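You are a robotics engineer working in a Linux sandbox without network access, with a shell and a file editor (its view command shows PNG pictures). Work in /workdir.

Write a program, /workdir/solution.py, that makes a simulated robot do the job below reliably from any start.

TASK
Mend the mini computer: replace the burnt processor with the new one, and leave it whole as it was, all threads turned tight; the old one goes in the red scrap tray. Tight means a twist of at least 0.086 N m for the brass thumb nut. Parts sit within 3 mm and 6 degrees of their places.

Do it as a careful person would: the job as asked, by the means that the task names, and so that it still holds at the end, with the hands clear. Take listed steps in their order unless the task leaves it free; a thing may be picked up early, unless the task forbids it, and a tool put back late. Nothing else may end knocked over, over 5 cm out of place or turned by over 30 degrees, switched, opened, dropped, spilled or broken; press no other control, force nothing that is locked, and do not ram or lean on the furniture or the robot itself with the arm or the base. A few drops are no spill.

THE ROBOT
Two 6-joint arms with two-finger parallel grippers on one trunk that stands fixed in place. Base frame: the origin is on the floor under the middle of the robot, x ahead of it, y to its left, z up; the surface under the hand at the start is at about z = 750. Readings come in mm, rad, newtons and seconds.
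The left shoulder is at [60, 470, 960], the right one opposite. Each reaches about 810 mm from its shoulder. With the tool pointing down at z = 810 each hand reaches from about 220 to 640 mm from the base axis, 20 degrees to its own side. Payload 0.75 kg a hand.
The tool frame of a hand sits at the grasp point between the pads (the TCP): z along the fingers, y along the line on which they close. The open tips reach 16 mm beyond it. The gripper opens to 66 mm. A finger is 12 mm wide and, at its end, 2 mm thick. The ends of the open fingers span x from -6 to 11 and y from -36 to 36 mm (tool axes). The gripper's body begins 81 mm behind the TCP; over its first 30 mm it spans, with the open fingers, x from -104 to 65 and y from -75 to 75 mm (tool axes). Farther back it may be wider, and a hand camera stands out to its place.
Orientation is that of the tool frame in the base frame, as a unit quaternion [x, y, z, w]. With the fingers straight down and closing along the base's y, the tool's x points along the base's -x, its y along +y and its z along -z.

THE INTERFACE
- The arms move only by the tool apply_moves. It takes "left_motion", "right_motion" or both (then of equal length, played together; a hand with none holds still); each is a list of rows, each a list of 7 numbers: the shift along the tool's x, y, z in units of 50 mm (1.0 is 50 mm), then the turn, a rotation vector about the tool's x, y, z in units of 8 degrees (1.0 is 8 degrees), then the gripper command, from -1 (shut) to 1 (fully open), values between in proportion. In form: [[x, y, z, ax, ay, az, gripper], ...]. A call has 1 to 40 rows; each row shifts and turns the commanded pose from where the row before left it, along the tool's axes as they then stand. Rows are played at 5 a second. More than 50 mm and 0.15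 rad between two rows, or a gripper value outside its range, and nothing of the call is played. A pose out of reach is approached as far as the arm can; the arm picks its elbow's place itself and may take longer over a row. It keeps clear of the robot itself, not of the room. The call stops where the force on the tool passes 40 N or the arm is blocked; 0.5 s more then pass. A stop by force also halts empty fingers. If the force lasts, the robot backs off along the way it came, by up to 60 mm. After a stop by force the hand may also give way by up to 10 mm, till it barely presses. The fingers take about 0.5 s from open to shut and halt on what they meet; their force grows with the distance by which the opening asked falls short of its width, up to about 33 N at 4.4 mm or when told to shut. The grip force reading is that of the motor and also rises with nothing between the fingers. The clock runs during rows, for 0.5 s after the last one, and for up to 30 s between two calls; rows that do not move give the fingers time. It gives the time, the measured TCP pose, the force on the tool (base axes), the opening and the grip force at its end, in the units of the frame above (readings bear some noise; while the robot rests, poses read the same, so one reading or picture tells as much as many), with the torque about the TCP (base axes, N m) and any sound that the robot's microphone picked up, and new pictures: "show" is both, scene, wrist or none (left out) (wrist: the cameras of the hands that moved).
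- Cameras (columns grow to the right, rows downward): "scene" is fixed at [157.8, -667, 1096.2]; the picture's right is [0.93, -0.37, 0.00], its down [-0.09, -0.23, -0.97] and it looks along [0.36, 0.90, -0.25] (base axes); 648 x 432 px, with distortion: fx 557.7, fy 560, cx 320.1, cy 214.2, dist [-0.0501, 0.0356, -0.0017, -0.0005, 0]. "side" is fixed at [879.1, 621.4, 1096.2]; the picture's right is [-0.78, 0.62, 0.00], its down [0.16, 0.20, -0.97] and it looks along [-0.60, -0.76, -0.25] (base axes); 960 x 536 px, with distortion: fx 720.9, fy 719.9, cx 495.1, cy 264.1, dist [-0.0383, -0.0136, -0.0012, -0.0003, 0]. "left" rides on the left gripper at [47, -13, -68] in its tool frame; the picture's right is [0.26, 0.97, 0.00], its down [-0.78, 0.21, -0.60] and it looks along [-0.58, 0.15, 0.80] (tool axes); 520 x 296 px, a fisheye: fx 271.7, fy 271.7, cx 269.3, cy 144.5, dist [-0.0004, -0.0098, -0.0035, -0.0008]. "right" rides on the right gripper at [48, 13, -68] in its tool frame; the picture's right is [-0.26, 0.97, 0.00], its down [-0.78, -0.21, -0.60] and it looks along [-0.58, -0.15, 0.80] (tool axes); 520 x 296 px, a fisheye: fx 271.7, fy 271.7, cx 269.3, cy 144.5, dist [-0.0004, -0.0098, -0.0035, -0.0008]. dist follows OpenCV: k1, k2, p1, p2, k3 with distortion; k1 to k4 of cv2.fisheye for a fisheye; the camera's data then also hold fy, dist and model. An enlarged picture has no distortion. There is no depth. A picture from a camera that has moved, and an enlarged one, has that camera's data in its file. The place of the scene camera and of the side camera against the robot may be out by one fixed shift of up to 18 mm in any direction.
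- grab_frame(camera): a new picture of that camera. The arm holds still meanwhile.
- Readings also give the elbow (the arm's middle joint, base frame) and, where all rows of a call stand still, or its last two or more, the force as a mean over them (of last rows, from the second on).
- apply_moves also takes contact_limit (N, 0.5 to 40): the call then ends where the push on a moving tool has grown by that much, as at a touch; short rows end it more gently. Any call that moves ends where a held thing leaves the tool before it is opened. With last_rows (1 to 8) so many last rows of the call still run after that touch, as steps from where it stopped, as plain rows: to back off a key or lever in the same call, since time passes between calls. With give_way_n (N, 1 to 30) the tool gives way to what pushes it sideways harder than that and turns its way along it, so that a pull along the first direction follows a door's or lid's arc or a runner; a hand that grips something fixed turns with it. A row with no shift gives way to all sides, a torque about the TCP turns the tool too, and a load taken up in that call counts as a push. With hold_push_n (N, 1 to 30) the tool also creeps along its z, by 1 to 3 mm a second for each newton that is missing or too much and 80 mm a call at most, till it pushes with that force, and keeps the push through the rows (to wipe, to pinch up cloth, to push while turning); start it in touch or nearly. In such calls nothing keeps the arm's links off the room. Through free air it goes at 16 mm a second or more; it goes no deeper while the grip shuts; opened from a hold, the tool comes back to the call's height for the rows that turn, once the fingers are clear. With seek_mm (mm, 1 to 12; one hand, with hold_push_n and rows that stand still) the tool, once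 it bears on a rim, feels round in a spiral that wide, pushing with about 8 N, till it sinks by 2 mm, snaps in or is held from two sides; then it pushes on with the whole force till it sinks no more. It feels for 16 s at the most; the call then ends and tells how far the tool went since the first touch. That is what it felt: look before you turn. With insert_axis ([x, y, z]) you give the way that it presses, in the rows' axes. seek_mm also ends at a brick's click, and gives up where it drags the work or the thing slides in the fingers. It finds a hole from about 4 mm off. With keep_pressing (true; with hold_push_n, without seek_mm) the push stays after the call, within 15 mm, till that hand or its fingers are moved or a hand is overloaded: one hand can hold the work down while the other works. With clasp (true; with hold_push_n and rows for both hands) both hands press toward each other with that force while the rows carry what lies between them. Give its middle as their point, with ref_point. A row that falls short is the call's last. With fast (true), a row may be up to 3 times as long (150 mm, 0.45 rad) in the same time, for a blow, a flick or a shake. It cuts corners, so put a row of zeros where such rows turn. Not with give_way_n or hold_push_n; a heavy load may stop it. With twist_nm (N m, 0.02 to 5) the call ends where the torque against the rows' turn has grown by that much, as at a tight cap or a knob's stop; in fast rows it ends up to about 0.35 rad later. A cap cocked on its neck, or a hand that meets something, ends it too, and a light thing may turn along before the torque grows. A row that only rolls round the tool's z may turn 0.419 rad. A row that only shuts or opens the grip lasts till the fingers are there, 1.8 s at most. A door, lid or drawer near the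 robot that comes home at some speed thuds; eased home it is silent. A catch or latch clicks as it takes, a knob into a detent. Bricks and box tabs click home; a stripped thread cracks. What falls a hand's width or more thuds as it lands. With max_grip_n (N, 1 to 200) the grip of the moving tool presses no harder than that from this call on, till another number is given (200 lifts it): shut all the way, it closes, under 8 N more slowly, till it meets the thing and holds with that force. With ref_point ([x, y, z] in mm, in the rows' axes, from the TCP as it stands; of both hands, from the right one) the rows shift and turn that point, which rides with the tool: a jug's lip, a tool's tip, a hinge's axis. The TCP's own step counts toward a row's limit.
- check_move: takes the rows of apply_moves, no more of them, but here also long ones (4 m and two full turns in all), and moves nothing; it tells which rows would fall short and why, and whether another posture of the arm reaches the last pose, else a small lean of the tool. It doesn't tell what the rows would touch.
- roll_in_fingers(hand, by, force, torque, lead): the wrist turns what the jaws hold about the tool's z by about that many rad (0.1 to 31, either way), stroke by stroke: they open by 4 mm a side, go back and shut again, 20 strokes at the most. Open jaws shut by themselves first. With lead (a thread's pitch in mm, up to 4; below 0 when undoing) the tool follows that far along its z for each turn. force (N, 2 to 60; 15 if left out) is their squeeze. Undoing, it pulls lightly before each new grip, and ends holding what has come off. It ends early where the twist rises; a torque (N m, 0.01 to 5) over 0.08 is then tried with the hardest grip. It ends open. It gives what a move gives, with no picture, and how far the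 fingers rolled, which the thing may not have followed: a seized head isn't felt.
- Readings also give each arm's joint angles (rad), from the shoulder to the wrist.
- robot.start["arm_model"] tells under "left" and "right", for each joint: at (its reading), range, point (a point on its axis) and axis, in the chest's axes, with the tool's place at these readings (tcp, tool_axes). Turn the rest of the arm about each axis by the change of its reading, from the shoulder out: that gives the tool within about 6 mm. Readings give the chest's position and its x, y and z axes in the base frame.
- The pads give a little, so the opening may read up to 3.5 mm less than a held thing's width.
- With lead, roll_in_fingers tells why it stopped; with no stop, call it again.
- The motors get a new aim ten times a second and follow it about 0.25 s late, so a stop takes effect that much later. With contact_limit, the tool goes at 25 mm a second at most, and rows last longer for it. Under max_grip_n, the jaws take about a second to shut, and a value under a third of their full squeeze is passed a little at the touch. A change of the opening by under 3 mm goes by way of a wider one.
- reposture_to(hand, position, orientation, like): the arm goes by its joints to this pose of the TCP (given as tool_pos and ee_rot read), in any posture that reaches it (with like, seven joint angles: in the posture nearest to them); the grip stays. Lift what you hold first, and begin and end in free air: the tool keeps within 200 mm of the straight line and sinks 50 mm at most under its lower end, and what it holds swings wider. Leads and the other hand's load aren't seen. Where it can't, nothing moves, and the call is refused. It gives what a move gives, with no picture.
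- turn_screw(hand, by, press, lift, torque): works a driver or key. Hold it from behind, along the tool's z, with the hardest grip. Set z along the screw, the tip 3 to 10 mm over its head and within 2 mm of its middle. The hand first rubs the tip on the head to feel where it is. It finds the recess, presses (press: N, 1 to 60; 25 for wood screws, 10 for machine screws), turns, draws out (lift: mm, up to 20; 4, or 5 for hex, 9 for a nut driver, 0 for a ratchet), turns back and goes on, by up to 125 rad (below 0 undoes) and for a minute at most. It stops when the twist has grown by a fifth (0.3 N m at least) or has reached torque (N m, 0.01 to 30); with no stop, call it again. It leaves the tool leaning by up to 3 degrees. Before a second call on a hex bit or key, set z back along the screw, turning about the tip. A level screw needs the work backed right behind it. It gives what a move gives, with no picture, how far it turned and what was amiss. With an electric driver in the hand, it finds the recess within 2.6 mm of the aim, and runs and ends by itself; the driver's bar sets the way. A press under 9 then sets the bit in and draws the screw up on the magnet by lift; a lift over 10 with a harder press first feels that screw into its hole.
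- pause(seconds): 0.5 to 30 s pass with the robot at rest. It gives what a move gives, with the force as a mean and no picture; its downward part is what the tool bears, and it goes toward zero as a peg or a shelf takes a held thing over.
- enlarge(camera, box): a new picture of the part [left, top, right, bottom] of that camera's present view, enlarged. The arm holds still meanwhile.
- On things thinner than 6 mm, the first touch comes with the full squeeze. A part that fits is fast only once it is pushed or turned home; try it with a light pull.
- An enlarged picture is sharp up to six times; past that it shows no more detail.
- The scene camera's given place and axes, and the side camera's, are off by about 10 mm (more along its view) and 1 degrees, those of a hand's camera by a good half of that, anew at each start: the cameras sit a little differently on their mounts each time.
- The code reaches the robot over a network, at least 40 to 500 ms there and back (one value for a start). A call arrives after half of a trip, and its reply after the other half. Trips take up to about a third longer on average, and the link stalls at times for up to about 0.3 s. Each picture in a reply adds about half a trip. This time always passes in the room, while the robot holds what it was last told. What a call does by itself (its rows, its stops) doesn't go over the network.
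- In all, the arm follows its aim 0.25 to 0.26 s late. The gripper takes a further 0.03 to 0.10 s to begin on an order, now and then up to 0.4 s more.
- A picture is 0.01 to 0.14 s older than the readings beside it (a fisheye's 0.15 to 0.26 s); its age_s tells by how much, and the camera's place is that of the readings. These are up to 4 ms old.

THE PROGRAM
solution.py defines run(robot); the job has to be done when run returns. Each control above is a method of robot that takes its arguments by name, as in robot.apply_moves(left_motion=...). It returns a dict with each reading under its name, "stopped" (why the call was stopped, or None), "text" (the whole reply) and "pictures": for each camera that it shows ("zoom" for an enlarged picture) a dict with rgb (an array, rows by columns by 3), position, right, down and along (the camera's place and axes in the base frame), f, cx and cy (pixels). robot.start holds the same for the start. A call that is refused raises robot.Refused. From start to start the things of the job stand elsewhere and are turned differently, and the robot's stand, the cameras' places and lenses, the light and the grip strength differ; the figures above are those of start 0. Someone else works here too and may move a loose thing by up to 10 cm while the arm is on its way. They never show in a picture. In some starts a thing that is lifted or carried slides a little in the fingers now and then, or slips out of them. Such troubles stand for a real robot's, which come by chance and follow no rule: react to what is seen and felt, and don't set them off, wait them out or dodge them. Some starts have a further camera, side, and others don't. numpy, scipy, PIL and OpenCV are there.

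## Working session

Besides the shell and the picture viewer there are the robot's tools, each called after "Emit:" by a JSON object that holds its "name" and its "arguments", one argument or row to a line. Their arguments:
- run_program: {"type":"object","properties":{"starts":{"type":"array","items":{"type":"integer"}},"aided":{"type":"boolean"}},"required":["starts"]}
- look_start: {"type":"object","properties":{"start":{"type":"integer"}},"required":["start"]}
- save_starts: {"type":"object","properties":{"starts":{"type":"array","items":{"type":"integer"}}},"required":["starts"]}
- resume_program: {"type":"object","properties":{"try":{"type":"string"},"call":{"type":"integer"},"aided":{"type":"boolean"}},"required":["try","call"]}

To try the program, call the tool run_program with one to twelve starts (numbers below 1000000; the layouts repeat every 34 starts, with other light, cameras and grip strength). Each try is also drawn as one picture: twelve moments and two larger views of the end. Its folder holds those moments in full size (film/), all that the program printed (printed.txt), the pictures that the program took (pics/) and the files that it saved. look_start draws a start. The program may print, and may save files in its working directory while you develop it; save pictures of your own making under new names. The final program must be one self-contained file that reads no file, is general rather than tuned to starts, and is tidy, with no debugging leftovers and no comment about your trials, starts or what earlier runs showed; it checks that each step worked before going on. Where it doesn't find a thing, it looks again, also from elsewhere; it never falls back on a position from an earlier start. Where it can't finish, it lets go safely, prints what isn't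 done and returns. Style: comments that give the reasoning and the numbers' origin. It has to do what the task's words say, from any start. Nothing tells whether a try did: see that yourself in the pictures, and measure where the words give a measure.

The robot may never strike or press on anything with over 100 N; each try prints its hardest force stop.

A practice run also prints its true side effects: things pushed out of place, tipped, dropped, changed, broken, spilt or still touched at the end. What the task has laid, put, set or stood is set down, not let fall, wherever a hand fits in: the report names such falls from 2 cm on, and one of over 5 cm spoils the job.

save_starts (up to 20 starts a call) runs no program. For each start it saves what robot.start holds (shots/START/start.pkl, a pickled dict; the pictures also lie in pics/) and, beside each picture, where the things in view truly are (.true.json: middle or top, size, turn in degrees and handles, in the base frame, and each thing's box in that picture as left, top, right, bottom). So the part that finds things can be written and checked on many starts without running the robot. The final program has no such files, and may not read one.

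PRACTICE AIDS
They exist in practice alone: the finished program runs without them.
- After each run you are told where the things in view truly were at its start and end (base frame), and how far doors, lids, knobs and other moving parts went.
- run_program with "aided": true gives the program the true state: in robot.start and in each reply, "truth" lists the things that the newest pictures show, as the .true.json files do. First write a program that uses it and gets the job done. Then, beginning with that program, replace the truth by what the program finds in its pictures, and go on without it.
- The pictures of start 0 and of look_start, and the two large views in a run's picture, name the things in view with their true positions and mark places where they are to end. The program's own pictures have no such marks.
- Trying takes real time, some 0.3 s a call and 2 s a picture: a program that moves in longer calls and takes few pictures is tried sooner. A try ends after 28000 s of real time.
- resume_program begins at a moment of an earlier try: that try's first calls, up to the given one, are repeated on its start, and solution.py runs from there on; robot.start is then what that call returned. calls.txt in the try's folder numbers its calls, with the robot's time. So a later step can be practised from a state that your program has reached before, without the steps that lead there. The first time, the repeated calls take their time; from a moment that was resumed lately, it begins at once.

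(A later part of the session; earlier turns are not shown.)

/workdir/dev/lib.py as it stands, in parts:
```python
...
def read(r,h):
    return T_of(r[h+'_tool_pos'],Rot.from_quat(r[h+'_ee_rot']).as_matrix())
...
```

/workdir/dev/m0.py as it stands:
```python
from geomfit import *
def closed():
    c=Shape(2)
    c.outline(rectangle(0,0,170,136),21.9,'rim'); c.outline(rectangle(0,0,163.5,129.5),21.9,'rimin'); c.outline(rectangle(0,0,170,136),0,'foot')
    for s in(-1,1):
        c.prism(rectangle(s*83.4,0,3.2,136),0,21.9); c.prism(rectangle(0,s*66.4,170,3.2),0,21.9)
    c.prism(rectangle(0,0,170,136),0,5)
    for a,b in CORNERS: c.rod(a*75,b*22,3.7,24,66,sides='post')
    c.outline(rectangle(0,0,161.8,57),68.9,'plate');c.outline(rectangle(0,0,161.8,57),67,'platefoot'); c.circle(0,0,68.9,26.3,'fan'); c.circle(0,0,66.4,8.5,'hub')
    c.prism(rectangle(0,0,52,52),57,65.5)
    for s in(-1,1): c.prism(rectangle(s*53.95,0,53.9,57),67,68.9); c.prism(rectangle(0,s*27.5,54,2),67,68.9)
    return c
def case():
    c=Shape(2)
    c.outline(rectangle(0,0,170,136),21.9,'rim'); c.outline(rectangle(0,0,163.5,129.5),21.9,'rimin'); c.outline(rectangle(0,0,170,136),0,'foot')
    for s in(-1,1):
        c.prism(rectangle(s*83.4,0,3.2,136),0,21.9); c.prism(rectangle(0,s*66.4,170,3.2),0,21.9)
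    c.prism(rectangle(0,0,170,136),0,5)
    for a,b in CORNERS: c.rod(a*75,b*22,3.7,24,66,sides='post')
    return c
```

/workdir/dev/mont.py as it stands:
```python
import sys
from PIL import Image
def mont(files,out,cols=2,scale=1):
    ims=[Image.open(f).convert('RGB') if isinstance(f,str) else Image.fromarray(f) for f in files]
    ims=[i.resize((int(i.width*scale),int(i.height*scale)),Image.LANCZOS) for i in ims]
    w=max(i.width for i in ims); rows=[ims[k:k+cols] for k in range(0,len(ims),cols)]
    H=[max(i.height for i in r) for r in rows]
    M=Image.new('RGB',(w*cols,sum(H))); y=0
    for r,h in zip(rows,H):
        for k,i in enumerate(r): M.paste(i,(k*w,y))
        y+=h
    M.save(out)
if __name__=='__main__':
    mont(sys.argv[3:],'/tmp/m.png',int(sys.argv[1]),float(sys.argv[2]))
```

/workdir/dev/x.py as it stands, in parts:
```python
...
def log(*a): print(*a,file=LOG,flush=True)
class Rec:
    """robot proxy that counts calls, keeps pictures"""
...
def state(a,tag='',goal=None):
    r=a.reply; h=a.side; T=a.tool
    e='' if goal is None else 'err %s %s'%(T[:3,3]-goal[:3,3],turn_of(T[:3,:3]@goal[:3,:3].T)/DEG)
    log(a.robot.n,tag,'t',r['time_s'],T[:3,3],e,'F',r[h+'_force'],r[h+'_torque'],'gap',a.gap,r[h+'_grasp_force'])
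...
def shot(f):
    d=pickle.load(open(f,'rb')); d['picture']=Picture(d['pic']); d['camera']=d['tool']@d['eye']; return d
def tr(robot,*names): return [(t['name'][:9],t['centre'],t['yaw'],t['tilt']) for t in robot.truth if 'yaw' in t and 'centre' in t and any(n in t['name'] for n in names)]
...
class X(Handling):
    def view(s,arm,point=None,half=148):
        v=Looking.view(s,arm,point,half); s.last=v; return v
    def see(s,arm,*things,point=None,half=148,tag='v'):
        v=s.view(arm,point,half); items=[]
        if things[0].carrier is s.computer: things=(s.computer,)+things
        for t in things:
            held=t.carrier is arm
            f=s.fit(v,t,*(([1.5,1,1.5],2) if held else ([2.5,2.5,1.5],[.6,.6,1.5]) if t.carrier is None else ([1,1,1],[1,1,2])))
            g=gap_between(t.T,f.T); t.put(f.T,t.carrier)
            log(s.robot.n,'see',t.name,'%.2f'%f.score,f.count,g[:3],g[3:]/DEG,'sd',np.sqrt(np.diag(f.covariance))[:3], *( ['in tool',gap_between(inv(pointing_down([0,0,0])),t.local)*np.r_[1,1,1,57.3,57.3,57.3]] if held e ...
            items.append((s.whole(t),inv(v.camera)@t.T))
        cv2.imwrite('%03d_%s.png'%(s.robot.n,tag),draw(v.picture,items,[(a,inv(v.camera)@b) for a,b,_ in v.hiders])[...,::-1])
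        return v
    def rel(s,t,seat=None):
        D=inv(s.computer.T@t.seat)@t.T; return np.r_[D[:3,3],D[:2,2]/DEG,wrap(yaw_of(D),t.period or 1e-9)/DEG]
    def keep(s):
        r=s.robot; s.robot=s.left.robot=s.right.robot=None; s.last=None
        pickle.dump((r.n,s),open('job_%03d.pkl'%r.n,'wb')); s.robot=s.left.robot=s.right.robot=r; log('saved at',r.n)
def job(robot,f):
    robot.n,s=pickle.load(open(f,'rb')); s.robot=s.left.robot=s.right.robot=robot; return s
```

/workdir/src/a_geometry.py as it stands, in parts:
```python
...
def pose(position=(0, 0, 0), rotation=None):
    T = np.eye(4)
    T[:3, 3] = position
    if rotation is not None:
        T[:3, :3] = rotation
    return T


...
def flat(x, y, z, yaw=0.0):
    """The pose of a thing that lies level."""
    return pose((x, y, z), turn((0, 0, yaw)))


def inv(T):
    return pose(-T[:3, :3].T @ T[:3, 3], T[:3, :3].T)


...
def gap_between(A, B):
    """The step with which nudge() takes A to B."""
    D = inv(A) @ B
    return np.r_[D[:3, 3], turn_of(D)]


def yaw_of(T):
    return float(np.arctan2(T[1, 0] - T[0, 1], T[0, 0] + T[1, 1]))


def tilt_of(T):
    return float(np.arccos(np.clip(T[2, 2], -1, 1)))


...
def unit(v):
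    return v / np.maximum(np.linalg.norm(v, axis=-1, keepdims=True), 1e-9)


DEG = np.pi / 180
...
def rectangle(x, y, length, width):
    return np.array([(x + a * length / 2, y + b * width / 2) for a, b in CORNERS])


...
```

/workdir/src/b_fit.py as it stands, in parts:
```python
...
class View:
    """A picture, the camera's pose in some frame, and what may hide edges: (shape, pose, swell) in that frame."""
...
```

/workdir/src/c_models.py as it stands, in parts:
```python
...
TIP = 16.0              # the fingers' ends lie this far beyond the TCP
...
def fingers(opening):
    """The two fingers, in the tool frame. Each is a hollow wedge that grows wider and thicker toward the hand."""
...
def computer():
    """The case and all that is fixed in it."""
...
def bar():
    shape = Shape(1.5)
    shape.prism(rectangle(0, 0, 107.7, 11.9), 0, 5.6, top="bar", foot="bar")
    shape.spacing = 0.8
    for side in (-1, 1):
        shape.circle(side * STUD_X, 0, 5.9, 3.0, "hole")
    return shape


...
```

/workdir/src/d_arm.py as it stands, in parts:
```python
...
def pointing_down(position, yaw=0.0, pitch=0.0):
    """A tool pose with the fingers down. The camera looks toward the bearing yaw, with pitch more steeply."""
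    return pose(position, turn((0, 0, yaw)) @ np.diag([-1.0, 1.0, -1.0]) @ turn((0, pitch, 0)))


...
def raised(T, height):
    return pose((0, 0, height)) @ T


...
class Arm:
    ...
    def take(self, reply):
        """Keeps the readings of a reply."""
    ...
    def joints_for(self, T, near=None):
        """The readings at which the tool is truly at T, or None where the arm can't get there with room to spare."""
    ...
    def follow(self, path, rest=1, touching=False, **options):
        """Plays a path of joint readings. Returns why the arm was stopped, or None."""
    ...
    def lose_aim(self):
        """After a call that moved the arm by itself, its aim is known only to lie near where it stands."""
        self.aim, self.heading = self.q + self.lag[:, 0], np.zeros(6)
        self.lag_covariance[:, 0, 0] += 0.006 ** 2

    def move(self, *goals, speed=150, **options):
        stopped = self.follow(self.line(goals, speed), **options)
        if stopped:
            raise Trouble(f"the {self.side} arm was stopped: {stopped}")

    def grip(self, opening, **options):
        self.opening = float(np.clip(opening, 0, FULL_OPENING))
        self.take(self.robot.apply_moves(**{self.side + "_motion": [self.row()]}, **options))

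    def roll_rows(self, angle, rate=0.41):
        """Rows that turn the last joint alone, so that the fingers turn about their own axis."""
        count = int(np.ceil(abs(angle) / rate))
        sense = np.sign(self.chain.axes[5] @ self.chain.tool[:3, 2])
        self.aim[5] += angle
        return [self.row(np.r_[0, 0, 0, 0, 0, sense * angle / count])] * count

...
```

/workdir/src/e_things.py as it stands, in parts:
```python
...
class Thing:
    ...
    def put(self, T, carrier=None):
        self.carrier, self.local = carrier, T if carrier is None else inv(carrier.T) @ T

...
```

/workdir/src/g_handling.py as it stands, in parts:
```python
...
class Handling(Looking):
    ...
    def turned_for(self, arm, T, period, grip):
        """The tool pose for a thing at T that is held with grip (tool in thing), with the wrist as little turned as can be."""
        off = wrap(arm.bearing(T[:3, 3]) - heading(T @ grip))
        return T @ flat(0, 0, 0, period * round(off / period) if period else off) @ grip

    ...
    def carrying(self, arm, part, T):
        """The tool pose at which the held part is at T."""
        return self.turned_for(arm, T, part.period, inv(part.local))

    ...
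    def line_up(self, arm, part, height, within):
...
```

```bash
cd /workdir; cat runs/020_start13/log.txt | sed 's/ sd \[[^]]*\]//' | cut -c1-300 
```

```text
430 back t 584.4 [384.15 136.01 829.68]  F [1.5, -2.1, -5.5] [0.0, -0.11, -0.06] gap 28.2 0.0
431 see the computer 0.87 342 [-0.65 -0.37 -0.27] [ 0.82 -0.09  0.39]
431 see a thumb nut 0.37 142 [-2.99 -1.62  0.52] [-0.44  0.09 -0.  ]
[ 5.16  1.   10.66 -2.22 -2.   -0.  ]
off [ 1.12  1.28 21.99] 2.697
433 shut t 587.0 [380.64 138.29 833.45]  F [8.1, -7.9, -3.1] [0.23, 0.23, 0.03] gap 0.1 24.5
434 turned q6 -2.693 t 592.6 [377.82 136.88 834.37]  F [-1.7, 0.1, -2.9] [-0.22, -0.25, 0.01] gap 0.1 24.2
436 back t 597.6 [379.05 136.62 835.3 ]  F [4.3, -5.1, -3.0] [0.12, 0.04, -0.04] gap 27.9 0.2
437 see the computer 0.87 361 [-0.46 -0.4  -0.36] [-0.18 -0.01  0.03]
437 see a thumb nut 0.30 140 [ 0.31 -2.2  -1.28] [-0.06  0.48 -0.  ]
[ 7.42  0.78  9.46 -2.16 -1.52 -0.  ]
off [ 0.63 -0.57 20.84] 2.693
439 shut t 600.1 [379.58 133.39 830.62]  F [-5.2, 6.3, 1.1] [-0.16, -0.12, -0.04] gap 0.0 25.8
440 turned q6 -2.702 t 605.3 [380.96 132.26 830.57]  F [-2.1, 1.3, 1.9] [0.08, 0.18, 0.03] gap 0.0 26.4
442 back t 609.9 [380.4  133.02 830.1 ]  F [-5.0, 5.5, 1.5] [-0.03, 0.03, 0.03] gap 28.2 0.2
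443 see the computer 0.87 358 [ 0.04 -0.43 -0.36] [ 0.02  0.06 -0.1 ]
443 see a thumb nut 0.28 141 [ 0.41 -2.03 -0.94] [ 0.29 -0.04  0.  ]
[ 9.51  0.68  8.59 -1.89 -1.63 -0.  ]
off [ 1.2  -0.36 21.07] 2.697
445 shut t 612.7 [379.57 132.54 828.91]  F [1.1, -1.0, 2.9] [0.18, 0.21, -0.02] gap 0.0 25.3
446 turned q6 -2.690 t 616.3 [378.12 131.87 827.05]  F [-3.6, 3.9, 1.5] [-0.25, -0.18, 0.02] gap 0.0 25.7
448 back t 621.7 [378.2  131.96 827.05]  F [-4.2, 4.3, 2.0] [-0.21, -0.27, -0.06] gap 27.9 0.1
449 see the computer 0.84 368 [-2.62  0.72  0.62] [ 0.08 -0.26 -0.22]
449 see a thumb nut 0.31 141 [-3.08 -1.88 -0.18] [ 0.55 -0.48 -0.  ]
[10.54 -2.77  8.35 -1.48 -2.24 -0.  ]
off [ 1.58 -1.17 21.18] 2.695
451 shut t 624.2 [377.25 132.98 830.22]  F [8.5, -8.8, -3.6] [0.1, 0.18, 0.05] gap 0.1 25.8
452 turned q6 -2.702 t 628.2 [377.   133.91 830.78]  F [8.3, -8.2, -3.5] [0.2, 0.07, -0.04] gap 0.1 26.3
454 back t 633.6 [377.26 133.82 831.71]  F [9.8, -9.2, -3.6] [0.28, 0.22, -0.03] gap 28.0 0.0
455 see the computer 0.84 397 [-0.28 -0.03  0.21] [ 0.02  0.06 -0.07]
455 see a thumb nut 0.34 141 [-2.56 -1.41  0.89] [-0.2   0.03  0.  ]
[11.23 -5.65  9.15 -1.66 -2.16  0.  ]
off [ 1.74 -1.06 21.71] 2.7
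457 shut t 636.2 [374.28 132.94 831.81]  F [9.4, -7.8, -4.9] [-0.26, -0.26, 0.0] gap 0.1 26.2
458 turned q6 -2.695 t 641.0 [371.68 133.52 831.96]  F [2.5, -2.9, -2.6] [-0.02, -0.14, -0.03] gap 0.1 25.5
460 back t 646.4 [371.84 134.03 832.36]  F [-0.5, 1.1, -3.2] [-0.15, -0.14, -0.07] gap 27.7 0.0
461 see the computer 0.81 396 [ 0.24 -0.35 -0.06] [-0.07 -0.04 -0.02]
461 see a thumb nut 0.37 141 [ 0.66  1.33 -1.31] [ 0.41  0.1  -0.  ]
[10.16 -4.62  7.84 -1.24 -2.17 -0.  ]
off [ 1.58 -1.81 21.42] 2.695
saved at 462
463 shut t 648.9 [374.63 133.07 829.66]  F [-4.9, 4.7, 3.1] [0.08, 0.12, 0.01] gap 0.3 25.1
464 turned q6 -2.690 t 653.0 [376.38 134.22 828.58]  F [1.3, -0.2, 1.7] [0.17, 0.26, 0.04] gap 0.3 26.1
466 back t 657.6 [375.72 132.75 829.61]  F [-2.2, 3.3, 2.2] [0.18, 0.17, -0.03] gap 27.9 0.0
467 see the computer 0.84 385 [-0.09  0.03  0.12] [ 0.16  0.07 -0.2 ]
467 see a thumb nut 0.36 142 [-2.72 -0.85  2.3 ] [ 0.36 -0.33 -0.  ]
[10.23 -7.55 10.03 -0.98 -2.58 -0.  ]
off [ 3.38 -0.5  21.77] 2.693
saved at 468
469 shut t 660.2 [373.23 134.06 832.82]  F [8.9, -8.6, -5.2] [-0.28, -0.24, -0.04] gap 0.0 25.8
470 turned q6 -2.690 t 665.0 [370.8  134.97 832.46]  F [4.2, -4.1, -4.7] [0.08, 0.0, -0.01] gap 0.0 25.6
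472 back t 670.4 [371.08 134.35 833.37]  F [3.8, -3.9, -5.6] [-0.13, -0.26, -0.09] gap 28.0 0.1
473 see the computer 0.81 392 [-0.29  0.85  0.13] [-0.14 -0.16  0.1 ]
473 see a thumb nut 0.36 140 [-1.07  0.25 -0.15] [-0.1   0.62  0.  ]
[ 9.72 -8.51  9.83 -0.92 -1.96 -0.  ]
off [ 0.08 -1.1  19.23] 2.693
saved at 474
475 shut t 673.0 [369.95 134.22 830.07]  F [-1.4, 0.9, 4.0] [0.09, 0.08, 0.02] gap 0.0 26.1
476 turned q6 -2.700 t 677.0 [369.73 134.79 828.64]  F [-1.6, 2.3, 0.9] [-0.17, -0.22, -0.02] gap 0.0 26.2
478 back t 682.0 [369.77 134.41 829.15]  F [0.3, 0.2, 2.6] [0.15, 0.12, -0.02] gap 28.1 0.0
479 see the computer 0.84 373 [-0.25 -0.72 -0.16] [-0.05  0.08 -0.04]
479 see a thumb nut 0.39 141 [-0.2   0.08 -0.1 ] [-0.55  0.41  0.  ]
[ 9.59 -8.68  9.72 -1.35 -1.42  0.  ]
off [ 0.67  0.33 19.4 ] 2.702
saved at 480
481 shut t 685.0 [371.3  136.12 831.84]  F [4.3, -4.7, -6.6] [-0.23, -0.16, 0.0] gap 0.0 25.9
482 turned q6 -2.700 t 689.0 [371.4  135.84 832.76]  F [3.0, -3.5, -2.7] [0.08, 0.0, 0.03] gap 0.0 26.0
484 back t 694.4 [372.39 135.46 832.96]  F [5.6, -6.1, -3.9] [0.02, -0.07, -0.04] gap 28.1 0.1
485 see the computer 0.83 398 [0.01 0.82 0.2 ] [ 0.25  0.05 -0.19]
485 see a thumb nut 0.38 141 [ 0.99 -0.73 -0.12] [-0.11  0.26  0.  ]
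[10.55 -7.91  9.65 -1.39 -1.14 -0.  ]
off [ 0.82  0.19 19.69] 2.697
saved at 486
487 shut t 696.9 [373.   134.81 830.93]  F [-4.3, 5.2, 2.2] [-0.06, -0.03, 0.01] gap 0.0 25.7
488 turned q6 -2.691 t 700.9 [371.96 134.22 830.12]  F [-5.6, 7.3, 0.9] [-0.11, -0.04, 0.07] gap 0.0 25.5
490 back t 706.3 [372.05 134.31 830.12]  F [-6.7, 7.6, -0.2] [-0.24, -0.24, -0.07] gap 28.0 0.1
491 see the computer 0.82 392 [-1.08 -0.68 -0.7 ] [-0.21  0.18  0.39]
491 see a thumb nut 0.38 141 [-0.78  0.84 -0.92] [-0.36  0.1   0.  ]
[ 9.57 -8.43  8.69 -1.71 -0.95 -0.  ]
off [ 1.92 -1.24 21.66] 2.697
saved at 492
493 shut t 708.9 [371.81 135.9  832.45]  F [8.8, -9.5, -4.2] [0.2, 0.25, 0.06] gap 0.0 25.8
494 turned q6 -2.698 t 712.5 [372.2  135.98 832.45]  F [1.4, -1.1, -3.6] [-0.16, -0.04, 0.06] gap 0.0 25.7
saved at 495
496 step q6 -2.749 aim -2.747 t 715.5 [372.24 135.94 833.36]  F [3.4, -2.1, -4.5] [-0.32, -0.18, 0.08] gap 28.0 0.0
497 step q6 -2.794 aim -2.797 t 716.7 [372.38 135.8  833.36]  F [2.0, -2.2, -3.0] [-0.26, -0.15, 0.06] gap 28.0 0.0
498 step q6 -2.843 aim -2.847 t 717.9 [372.38 135.81 833.36]  F [6.1, -6.4, -3.7] [-0.02, 0.07, 0.1] gap 28.0 0.1
499 see the computer 0.73 353 [ 0.77 -0.08  0.23] [ 0.16  0.09 -0.5 ]
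500 step q6 -2.896 aim -2.897 t 719.5 [371.9  136.34 832.85]  F [2.2, -2.1, -2.8] [-0.15, 0.0, 0.05] gap 28.0 0.0
501 step q6 -2.946 aim -2.947 t 720.7 [372.39 135.82 833.36]  F [2.8, -2.6, -2.4] [-0.16, -0.03, 0.03] gap 28.0 0.1
502 step q6 -2.998 aim -2.997 t 721.9 [372.57 135.65 834.28]  F [1.3, -3.1, -4.2] [-0.13, -0.02, 0.04] gap 28.0 0.1
503 see the computer 0.83 359 [0.24 0.25 0.53] [ 0.15 -0.07  0.06]
504 step q6 -3.047 aim -3.047 t 723.7 [372.57 135.65 834.28]  F [2.6, -2.4, -2.8] [-0.15, -0.01, 0.07] gap 28.0 0.0
505 step q6 -3.058 aim -3.097 t 724.9 [371.89 135.01 834.28]  F [0.7, -1.5, -2.9] [-0.11, 0.01, 0.03] gap 28.0 0.0
506 step q6 -3.060 aim -3.147 t 726.0 [371.89 135.01 834.28]  F [2.7, -1.8, -2.2] [-0.05, -0.02, 0.06] gap 28.0 0.1
507 see the computer 0.85 390 [ 0.03 -0.28 -0.38] [-0.08 -0.09  0.02]
508 step q6 -3.060 aim -3.197 t 727.7 [369.94 134.16 833.78]  F [5.7, -5.6, -1.3] [0.18, 0.06, -0.03] gap 28.0 0.1
509 step q6 -3.060 aim -3.247 t 728.9 [369.14 133.04 834.73]  F [5.7, -5.6, -2.0] [0.0, 0.15, 0.08] gap 28.0 0.0
510 step q6 -3.060 aim -3.297 t 730.1 [368.47 132.42 834.73]  F [4.5, -5.3, -0.4] [0.17, 0.21, 0.06] gap 28.0 0.0
511 see the computer 0.87 341 [-0.11 -0.3   0.34] [-0.13 -0.14 -0.04]
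512 step q6 -3.058 aim -3.347 t 731.7 [367.08 131.51 834.27]  F [5.5, -6.0, -0.6] [0.18, 0.25, 0.07] gap 28.0 0.0
513 step q6 -3.058 aim -3.397 t 732.9 [366.55 130.95 834.33]  F [6.0, -5.4, -1.6] [0.25, 0.17, -0.01] gap 28.0 0.1
```

```bash
cd /workdir; paste runs/019_start13/calls.txt runs/020_start13/calls.txt | awk '{d=$6-$2; if (NF>4 && $1<428 && (d-p>0.12 || p-d>0.12)) print; p=d}' | head; ls runs/020_start13/film; python dev/mont.py 3 1 runs/019_start13/42[357]_v.png runs/020_start13/431_v.png runs/020_start13/437_v.png runs/020_start13/film/00*.png
```

```text
376 524.8 s apply_moves	376 525.6 s apply_moves
00_496s.png
01_522s.png
02_522s.png
03_550s.png
04_580s.png
05_612s.png
06_612s.png
07_646s.png
08_682s.png
09_720s.png
10_720s.png
11_733s.png
```

View /tmp/m.png

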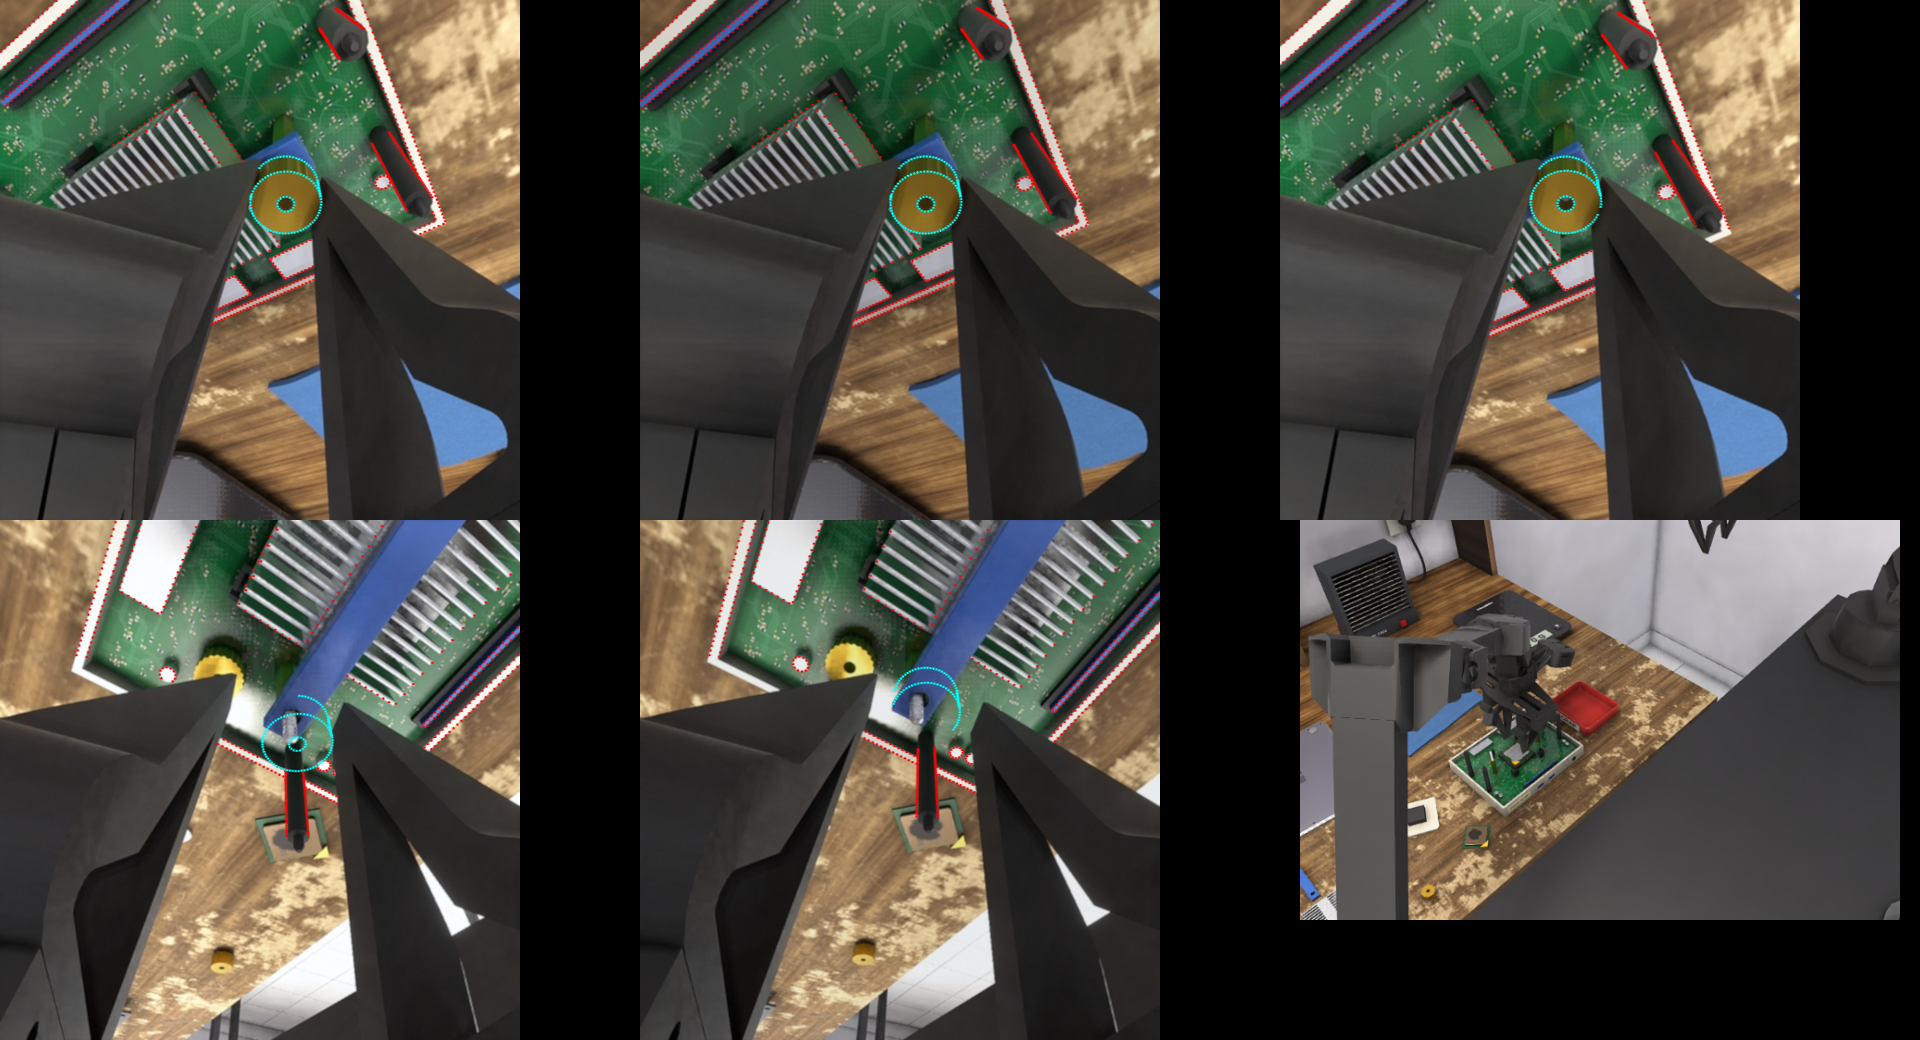

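```bash
cd /workdir; cat > solution.py <<'E'
import sys; sys.path.insert(0,'/workdir/dev')
from x import *
def over(J,L,p,q6,dz=0):
    T=flat(*p.T[:3,3]); g=J.turned_for(L,T,0,pointing_down((0,0,p.tips+TIP+dz)))
    q=L.joints_for(g); q[5]=L.q[5]; L.follow([q],touching=True); 
def run(robot):
    robot=Rec(robot); J=job(robot,'/workdir/runs/019_start13/job_427.pkl'); L=J.left; C=J.computer; L.run([L.row()]); state(L,'now'); log(tr(robot,'mini','nut'))
    p=J.nuts[0]; J.see(L,C,p); J.see(L,C,p); log(J.rel(p)); J.view(L,p.top,45); cv2.imwrite('a.png',J.last.picture.rgb[...,::-1])
E
```

```text
(no output)
```

Emit:
{"name": "resume_program", "arguments": {
  "try": "019_start13",
  "call": 427,
  "aided": true
}}

```text
start 13: the program ran to its end; ended at 582 s after 4 calls; force stops 0; side effects: mc nut0 is still touched; picture: runs/021_start13/film.png
truly, at the start (base frame, mm): opened mini computer middle [374.0, 102.0, 787.0], turned -87.0 degrees; new processor middle [400.0, 277.0, 764.0], turned -118.0 degrees; finned heat sink middle [374.0, 102.0, 786.0], turned -87.0 degrees; blue clamp bar middle [374.0, 102.0, 800.0], turned -87.0 degrees; fan bracket middle [374.0, 102.0, 814.0], turned -87.0 degrees; red scrap tray top [378.0, -58.0, 754.0], turned -179.0 degrees; red scrap tray middle [378.0, -58.0, 761.0], turned -179.0 degrees; chip rest middle [400.0, 277.0, 756.0], turned -118.0 degrees; kitchen scale tare button middle [584.0, -190.0, 769.0], slid to -0.0 (shut 0.0, open 2.0); microfibre cloth middle [613.0, 138.0, 753.0]; kitchen scale middle [670.0, -135.0, 759.0], turned -90.0 degrees
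truly, at the end (base frame, mm): opened mini computer middle [374.0, 100.0, 787.0], turned -89.0 degrees; finned heat sink middle [374.0, 100.0, 786.0], turned -89.0 degrees; blue clamp bar middle [374.0, 99.0, 800.0], turned -89.0 degrees; brass thumb nut middle [380.0, 143.0, 817.0], turned 134.0 degrees; brass thumb nut middle [280.0, 382.0, 756.0], turned -119.0 degrees; burnt processor middle [310.0, 235.0, 752.0], turned -45.0 degrees; red scrap tray top [378.0, -58.0, 754.0], turned -179.0 degrees; chip rest middle [400.0, 277.0, 756.0], turned -118.0 degrees; red scrap tray middle [378.0, -58.0, 761.0], turned -179.0 degrees; microfibre cloth middle [613.0, 138.0, 753.0]; kitchen scale tare button middle [584.0, -190.0, 769.0], slid to -0.0 (shut 0.0, open 2.0); laptop bottom cover middle [610.0, 443.0, 752.0], turned -95.0 degrees; kitchen scale middle [670.0, -135.0, 759.0], turned -90.0 degrees
truly, parts that move: kitchen scale tare button slides from 0 (shut) to 2 (open) mm: -0 at the start, -0 to -0 on the way, -0 at the end
```

```bash
cd /workdir; cat runs/021_start13/log.txt | sed 's/ sd \[[^]]*\]//' | cut -c1-300;  python dev/mont.py 3 1 runs/021_start13/*_v.png runs/021_start13/a.png 
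```

```text
428 now t 580.7 [385.53 135.71 832.04]  F [-0.4, 0.8, 14.1] [0.15, 0.33, 0.05] gap 16.3 33.2
[('opened mi', [374.0, 100.0, 787.0], -89.0, 0), ('brass thu', [379.0, 142.0, 820.0], 134.0, 11), ('brass thu', [280.0, 382.0, 756.0], -119.0, 0)]
429 see the computer 0.85 361 [-0.2  -0.56 -0.22] [0.12 0.17 0.07]
429 see a thumb nut 0.44 85 [-0.17  0.25  0.33] [ 1.55  2.01 -0.01] in tool [ -1.5    0.14 -20.4    0.22   1.38  31.02]
430 see the computer 0.84 356 [-0.15 -0.34  0.39] [-0.02  0.1   0.09]
430 see a thumb nut 0.58 85 [-0.68  0.3   0.35] [ 3.16  5.32 -0.02] in tool [ -2.22   0.05 -20.03   1.87   7.42  30.95]
[ 3.68  4.75 10.53  4.34  3.76  0.  ]
```

```bash
cd /workdir; cat > /tmp/g7.py <<'E'
import sys; sys.path.insert(0,'/workdir/dev')
from x import *
from geomfit import geomfit
def S(n): return shot('/workdir/runs/%s.pkl'%n)
def view(d): return View(d['picture'],d['camera'],[(fingers(d['gap']),d['tool'],1.)])
ims=[]
for n in('014_start13/197_z','014_start13/201_barheld','014_start13/209_barheld','015_start13/212_barheld'):
    d=S(n); ims.append(cv2.resize(d['picture'].rgb,None,fx=1.5,fy=1.5,interpolation=cv2.INTER_CUBIC))
for k in (390,397): ims.append(cv2.resize(cv2.imread('/workdir/runs/019_start13/%d_v.png'%k)[...,::-1],None,fx=1.5,fy=1.5,interpolation=cv2.INTER_CUBIC))
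mont([ims[i] for i in (0,2,4,5)],'/tmp/m.png',2)
E
python /tmp/g7.py
```

```text
(no output)
```

View /tmp/m.png

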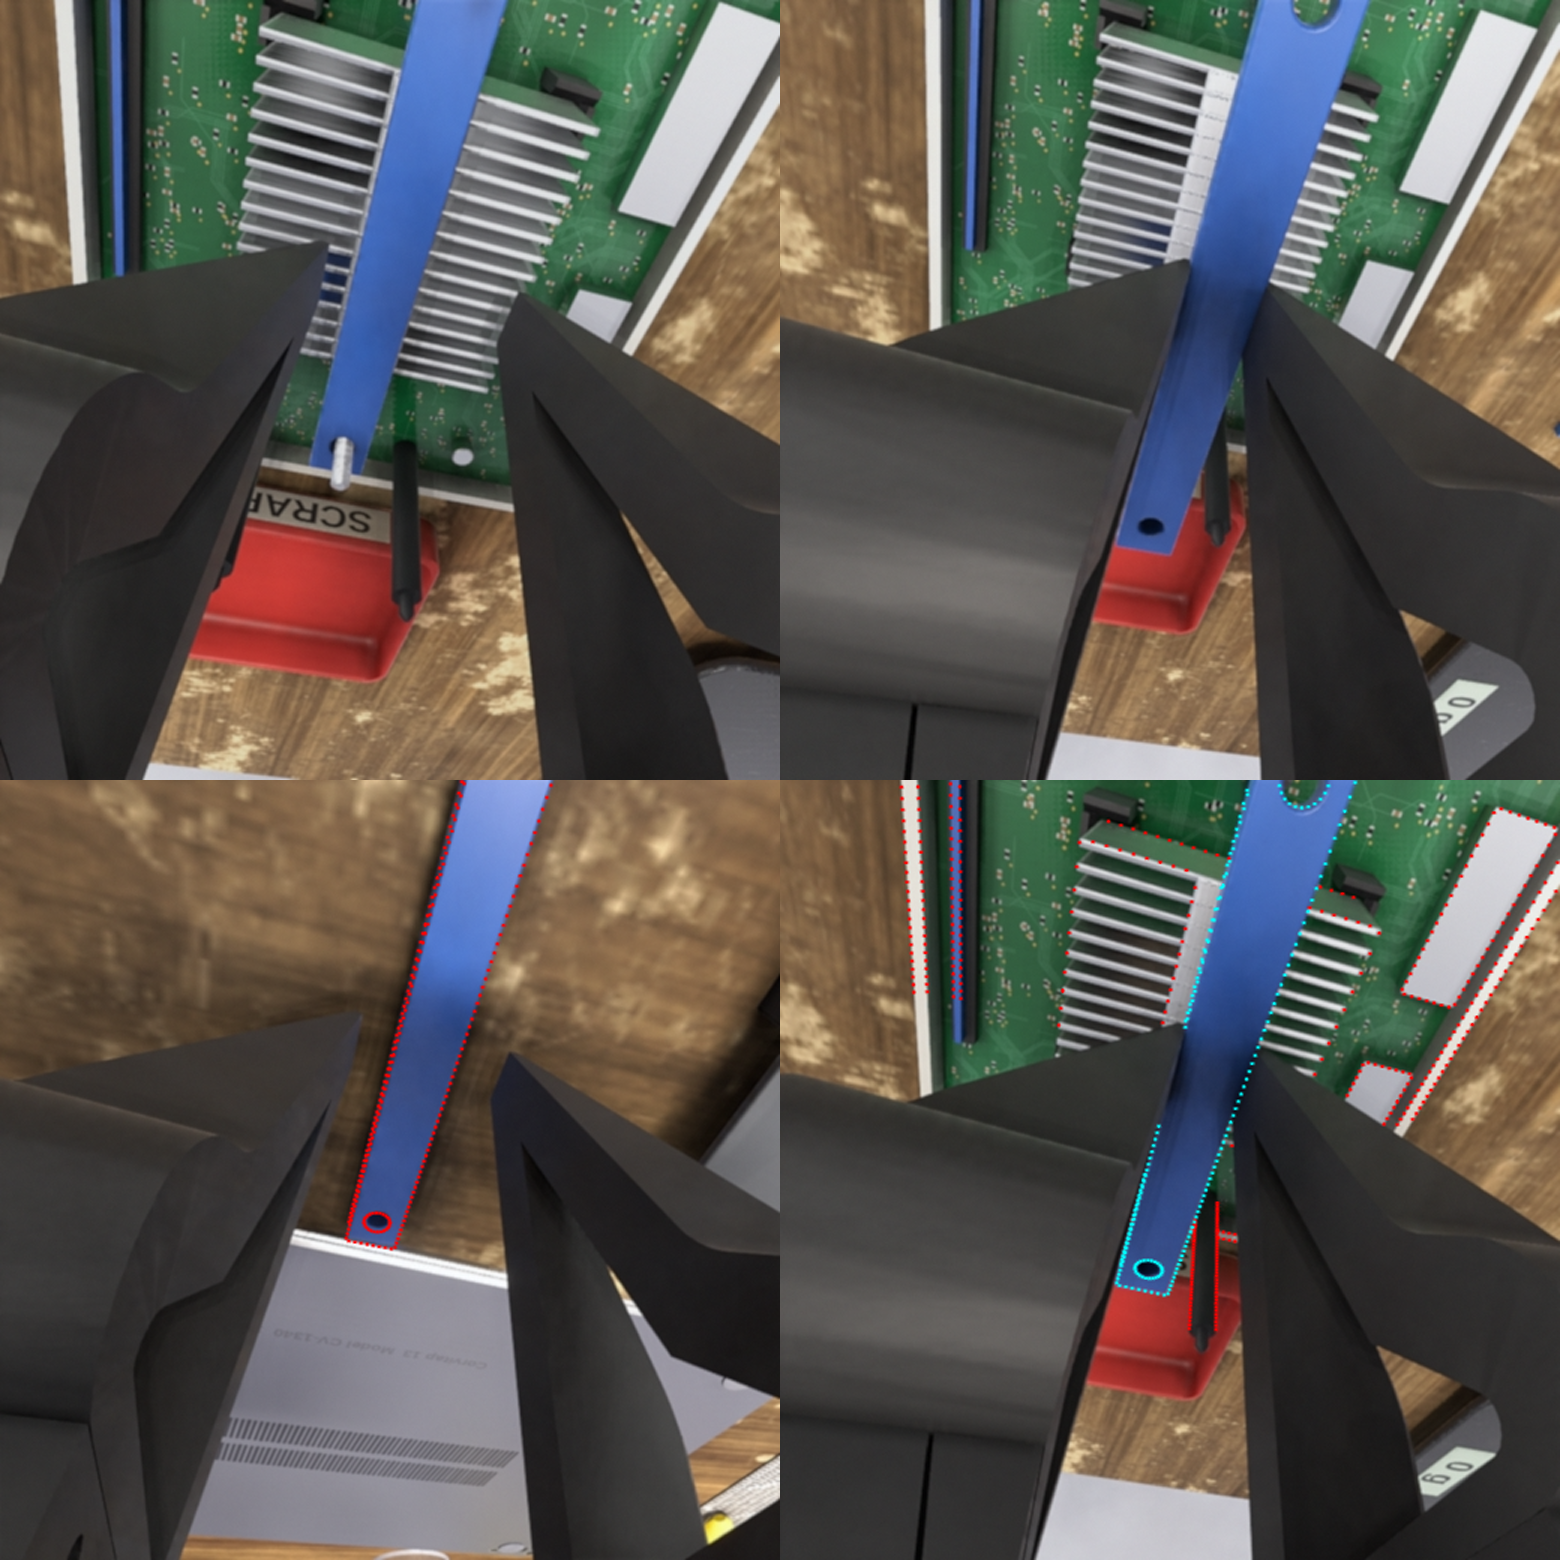

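```bash
cd /workdir; python - <<'E'
s=open('src/c_models.py').read()
s=s.replace('rectangle(0, 0, 107.7, 11.9), 0, 5.6, top="bar", foot="bar")','rectangle(0, 0, 107.9, 12), 0.3, 5.5, top="bar", foot="bar")').replace('0, 5.9, 3.0, "hole")','0, 6, 3.0, "hole")')
open('src/c_models.py','w').write(s)
s=open('src/e_things.py').read()
s+='''
    def spot(self, view, thing):
        """Fits a thing near its last pose, and keeps the result if it is good. What it rests on tells how it can lie."""
        if thing.carrier is None:
            fit = self.fit(view, thing, (3, 3, 1.5), (0.6, 0.6, 2), level(thing.T))
        elif thing.carrier is self.computer:
            fit = self.fit(view, thing, (1, 1, 1.2), (1, 1, 1.5), self.computer.T @ level(thing.local))
        else:
            # Flat pads leave a thing free only to slide and to turn between them.
            up = unit(thing.local[:3, 2] * (1, 0, 1))
            across = np.array([0, np.copysign(1, thing.local[1, 1]), 0])
            between_pads = pose(thing.local[:3, 3] * (1, 0, 1), np.c_[np.cross(across, up), across, up])
            fit = self.fit(view, thing, (2.5, 0.4, 2.5), (0.7, 5, 0.5), thing.carrier.T @ between_pads)
        if fit.score > 0.55:
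            thing.put(fit.T, thing.carrier)
        return fit
'''
open('src/e_things.py','w').write(s)
s=open('src/a_geometry.py').read()
s=s.replace('''def tilt_of(T):''','''def level(T):
    return flat(*T[:3, 3], yaw_of(T))


def tilt_of(T):''')
open('src/a_geometry.py','w').write(s)
s=open('dev/x.py').read()
a=s.index("            f=s.fit(v,t,*"); b=s.index("            log(s.robot.n,'see'")
s=s[:a]+"            T0=t.T; f=s.spot(v,t); g=gap_between(T0,f.T)\n"+s[b:]
s=s.replace("""g[:3],g[3:]/DEG,'sd',np.sqrt(np.diag(f.covariance))[:3], *(""","""g[:3],g[3:]/DEG, *(""")
s=s.replace("            log(s.robot.n,'see'","            if t is not s.computer or f.score<.75: log(s.robot.n,'see'")
open('dev/x.py','w').write(s)
E
cat > solution.py <<'E'
import sys; sys.path.insert(0,'/workdir/dev')
from x import *
def over(J,L,p,dz=0):
    T=flat(*p.T[:3,3]); g=J.turned_for(L,T,0,pointing_down((0,0,p.tips+TIP+dz)))
    q=L.joints_for(g,np.r_[L.q[:5],0]); q[5]=L.q[5]; L.follow([q],touching=True); 
def run(robot):
    robot=Rec(robot); J=job(robot,'/workdir/runs/019_start13/job_427.pkl'); L=J.left; C=J.computer; L.take(robot.start)
    p=J.nuts[0]; L.move(raised(L.T,10),speed=30); J.see(L,C,p); J.see(L,C,p)
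    for tries in range(5):
        J.line_up(L,p,15,1.0)
        g=J.carrying(L,p,raised(C.T@p.seat,9)); L.move(g,speed=15,touching=True); state(L,'down',g); J.see(L,C,p); r=J.rel(p); log(r)
        if r[2]<11.3 and np.hypot(*r[:2])<1.3: break
    else: return
    g=J.carrying(L,p,raised(C.T@p.seat,1.5)); L.move(g,speed=15,touching=True); state(L,'down',g); J.see(L,C,p); log(J.rel(p)); J.keep()
    p.put(p.T,C); L.grip(28); state(L,'open'); J.see(L,p); log(J.rel(p)); over(J,L,p)
    for k in range(11):
        L.run(L.roll_rows(2.7-L.q[5])+[L.row()]); state(L,'back')
        J.see(L,p); log(J.rel(p)); over(J,L,p); log('off',(inv(p.T)@L.T)[:3,3],L.q[5])
        if k>=5: J.keep()
        L.grip(0); state(L,'shut')
        if L.gap<10: return
        s=L.run(L.roll_rows(-2.7-L.q[5])+[L.row()],twist_nm=0.06); state(L,'turned q6 %.3f'%L.q[5])
        if s: L.lose_aim(); break
        L.grip(28)
    J.keep()
    for k in range(14):
        L.run(L.roll_rows(-0.05)+[L.row()]*2); state(L,'step q6 %.3f aim %.3f'%(L.q[5],L.aim[5]))
        if k%3==2: J.see(L,C); log(yaw_of(C.T)/DEG)
E
```

```text
(no output)
```

Emit:
{"name": "resume_program", "arguments": {
  "try": "019_start13",
  "call": 427,
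  "aided": true
}}

```text
start 13: the program ran to its end; ended at 727 s after 87 calls; force stops 0; side effects: mc nut0 is still touched; picture: runs/022_start13/film.png
truly, at the start (base frame, mm): opened mini computer middle [374.0, 102.0, 787.0], turned -87.0 degrees; new processor middle [400.0, 277.0, 764.0], turned -118.0 degrees; finned heat sink middle [374.0, 102.0, 786.0], turned -87.0 degrees; blue clamp bar middle [374.0, 102.0, 800.0], turned -87.0 degrees; fan bracket middle [374.0, 102.0, 814.0], turned -87.0 degrees; red scrap tray top [378.0, -58.0, 754.0], turned -179.0 degrees; red scrap tray middle [378.0, -58.0, 761.0], turned -179.0 degrees; chip rest middle [400.0, 277.0, 756.0], turned -118.0 degrees; kitchen scale tare button middle [584.0, -190.0, 769.0], slid to -0.0 (shut 0.0, open 2.0); microfibre cloth middle [613.0, 138.0, 753.0]; kitchen scale middle [670.0, -135.0, 759.0], turned -90.0 degrees
truly, at the end (base frame, mm): opened mini computer middle [368.0, 111.0, 787.0], turned -86.0 degrees; finned heat sink middle [368.0, 111.0, 786.0], turned -86.0 degrees; blue clamp bar middle [368.0, 111.0, 800.0], turned -87.0 degrees; brass thumb nut middle [365.0, 157.0, 808.0], turned -174.0 degrees; brass thumb nut middle [280.0, 382.0, 756.0], turned -119.0 degrees; burnt processor middle [310.0, 235.0, 752.0], turned -45.0 degrees; red scrap tray top [378.0, -58.0, 754.0], turned -179.0 degrees; chip rest middle [400.0, 277.0, 756.0], turned -118.0 degrees; red scrap tray middle [378.0, -58.0, 761.0], turned -179.0 degrees; microfibre cloth middle [613.0, 138.0, 753.0]; kitchen scale tare button middle [584.0, -190.0, 769.0], slid to -0.0 (shut 0.0, open 2.0); laptop bottom cover middle [610.0, 443.0, 752.0],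 turned -95.0 degrees; kitchen scale middle [670.0, -135.0, 759.0], turned -90.0 degrees
truly, parts that move: kitchen scale tare button slides from 0 (shut) to 2 (open) mm: -0 at the start, -0 to -0 on the way, -0 at the end
```

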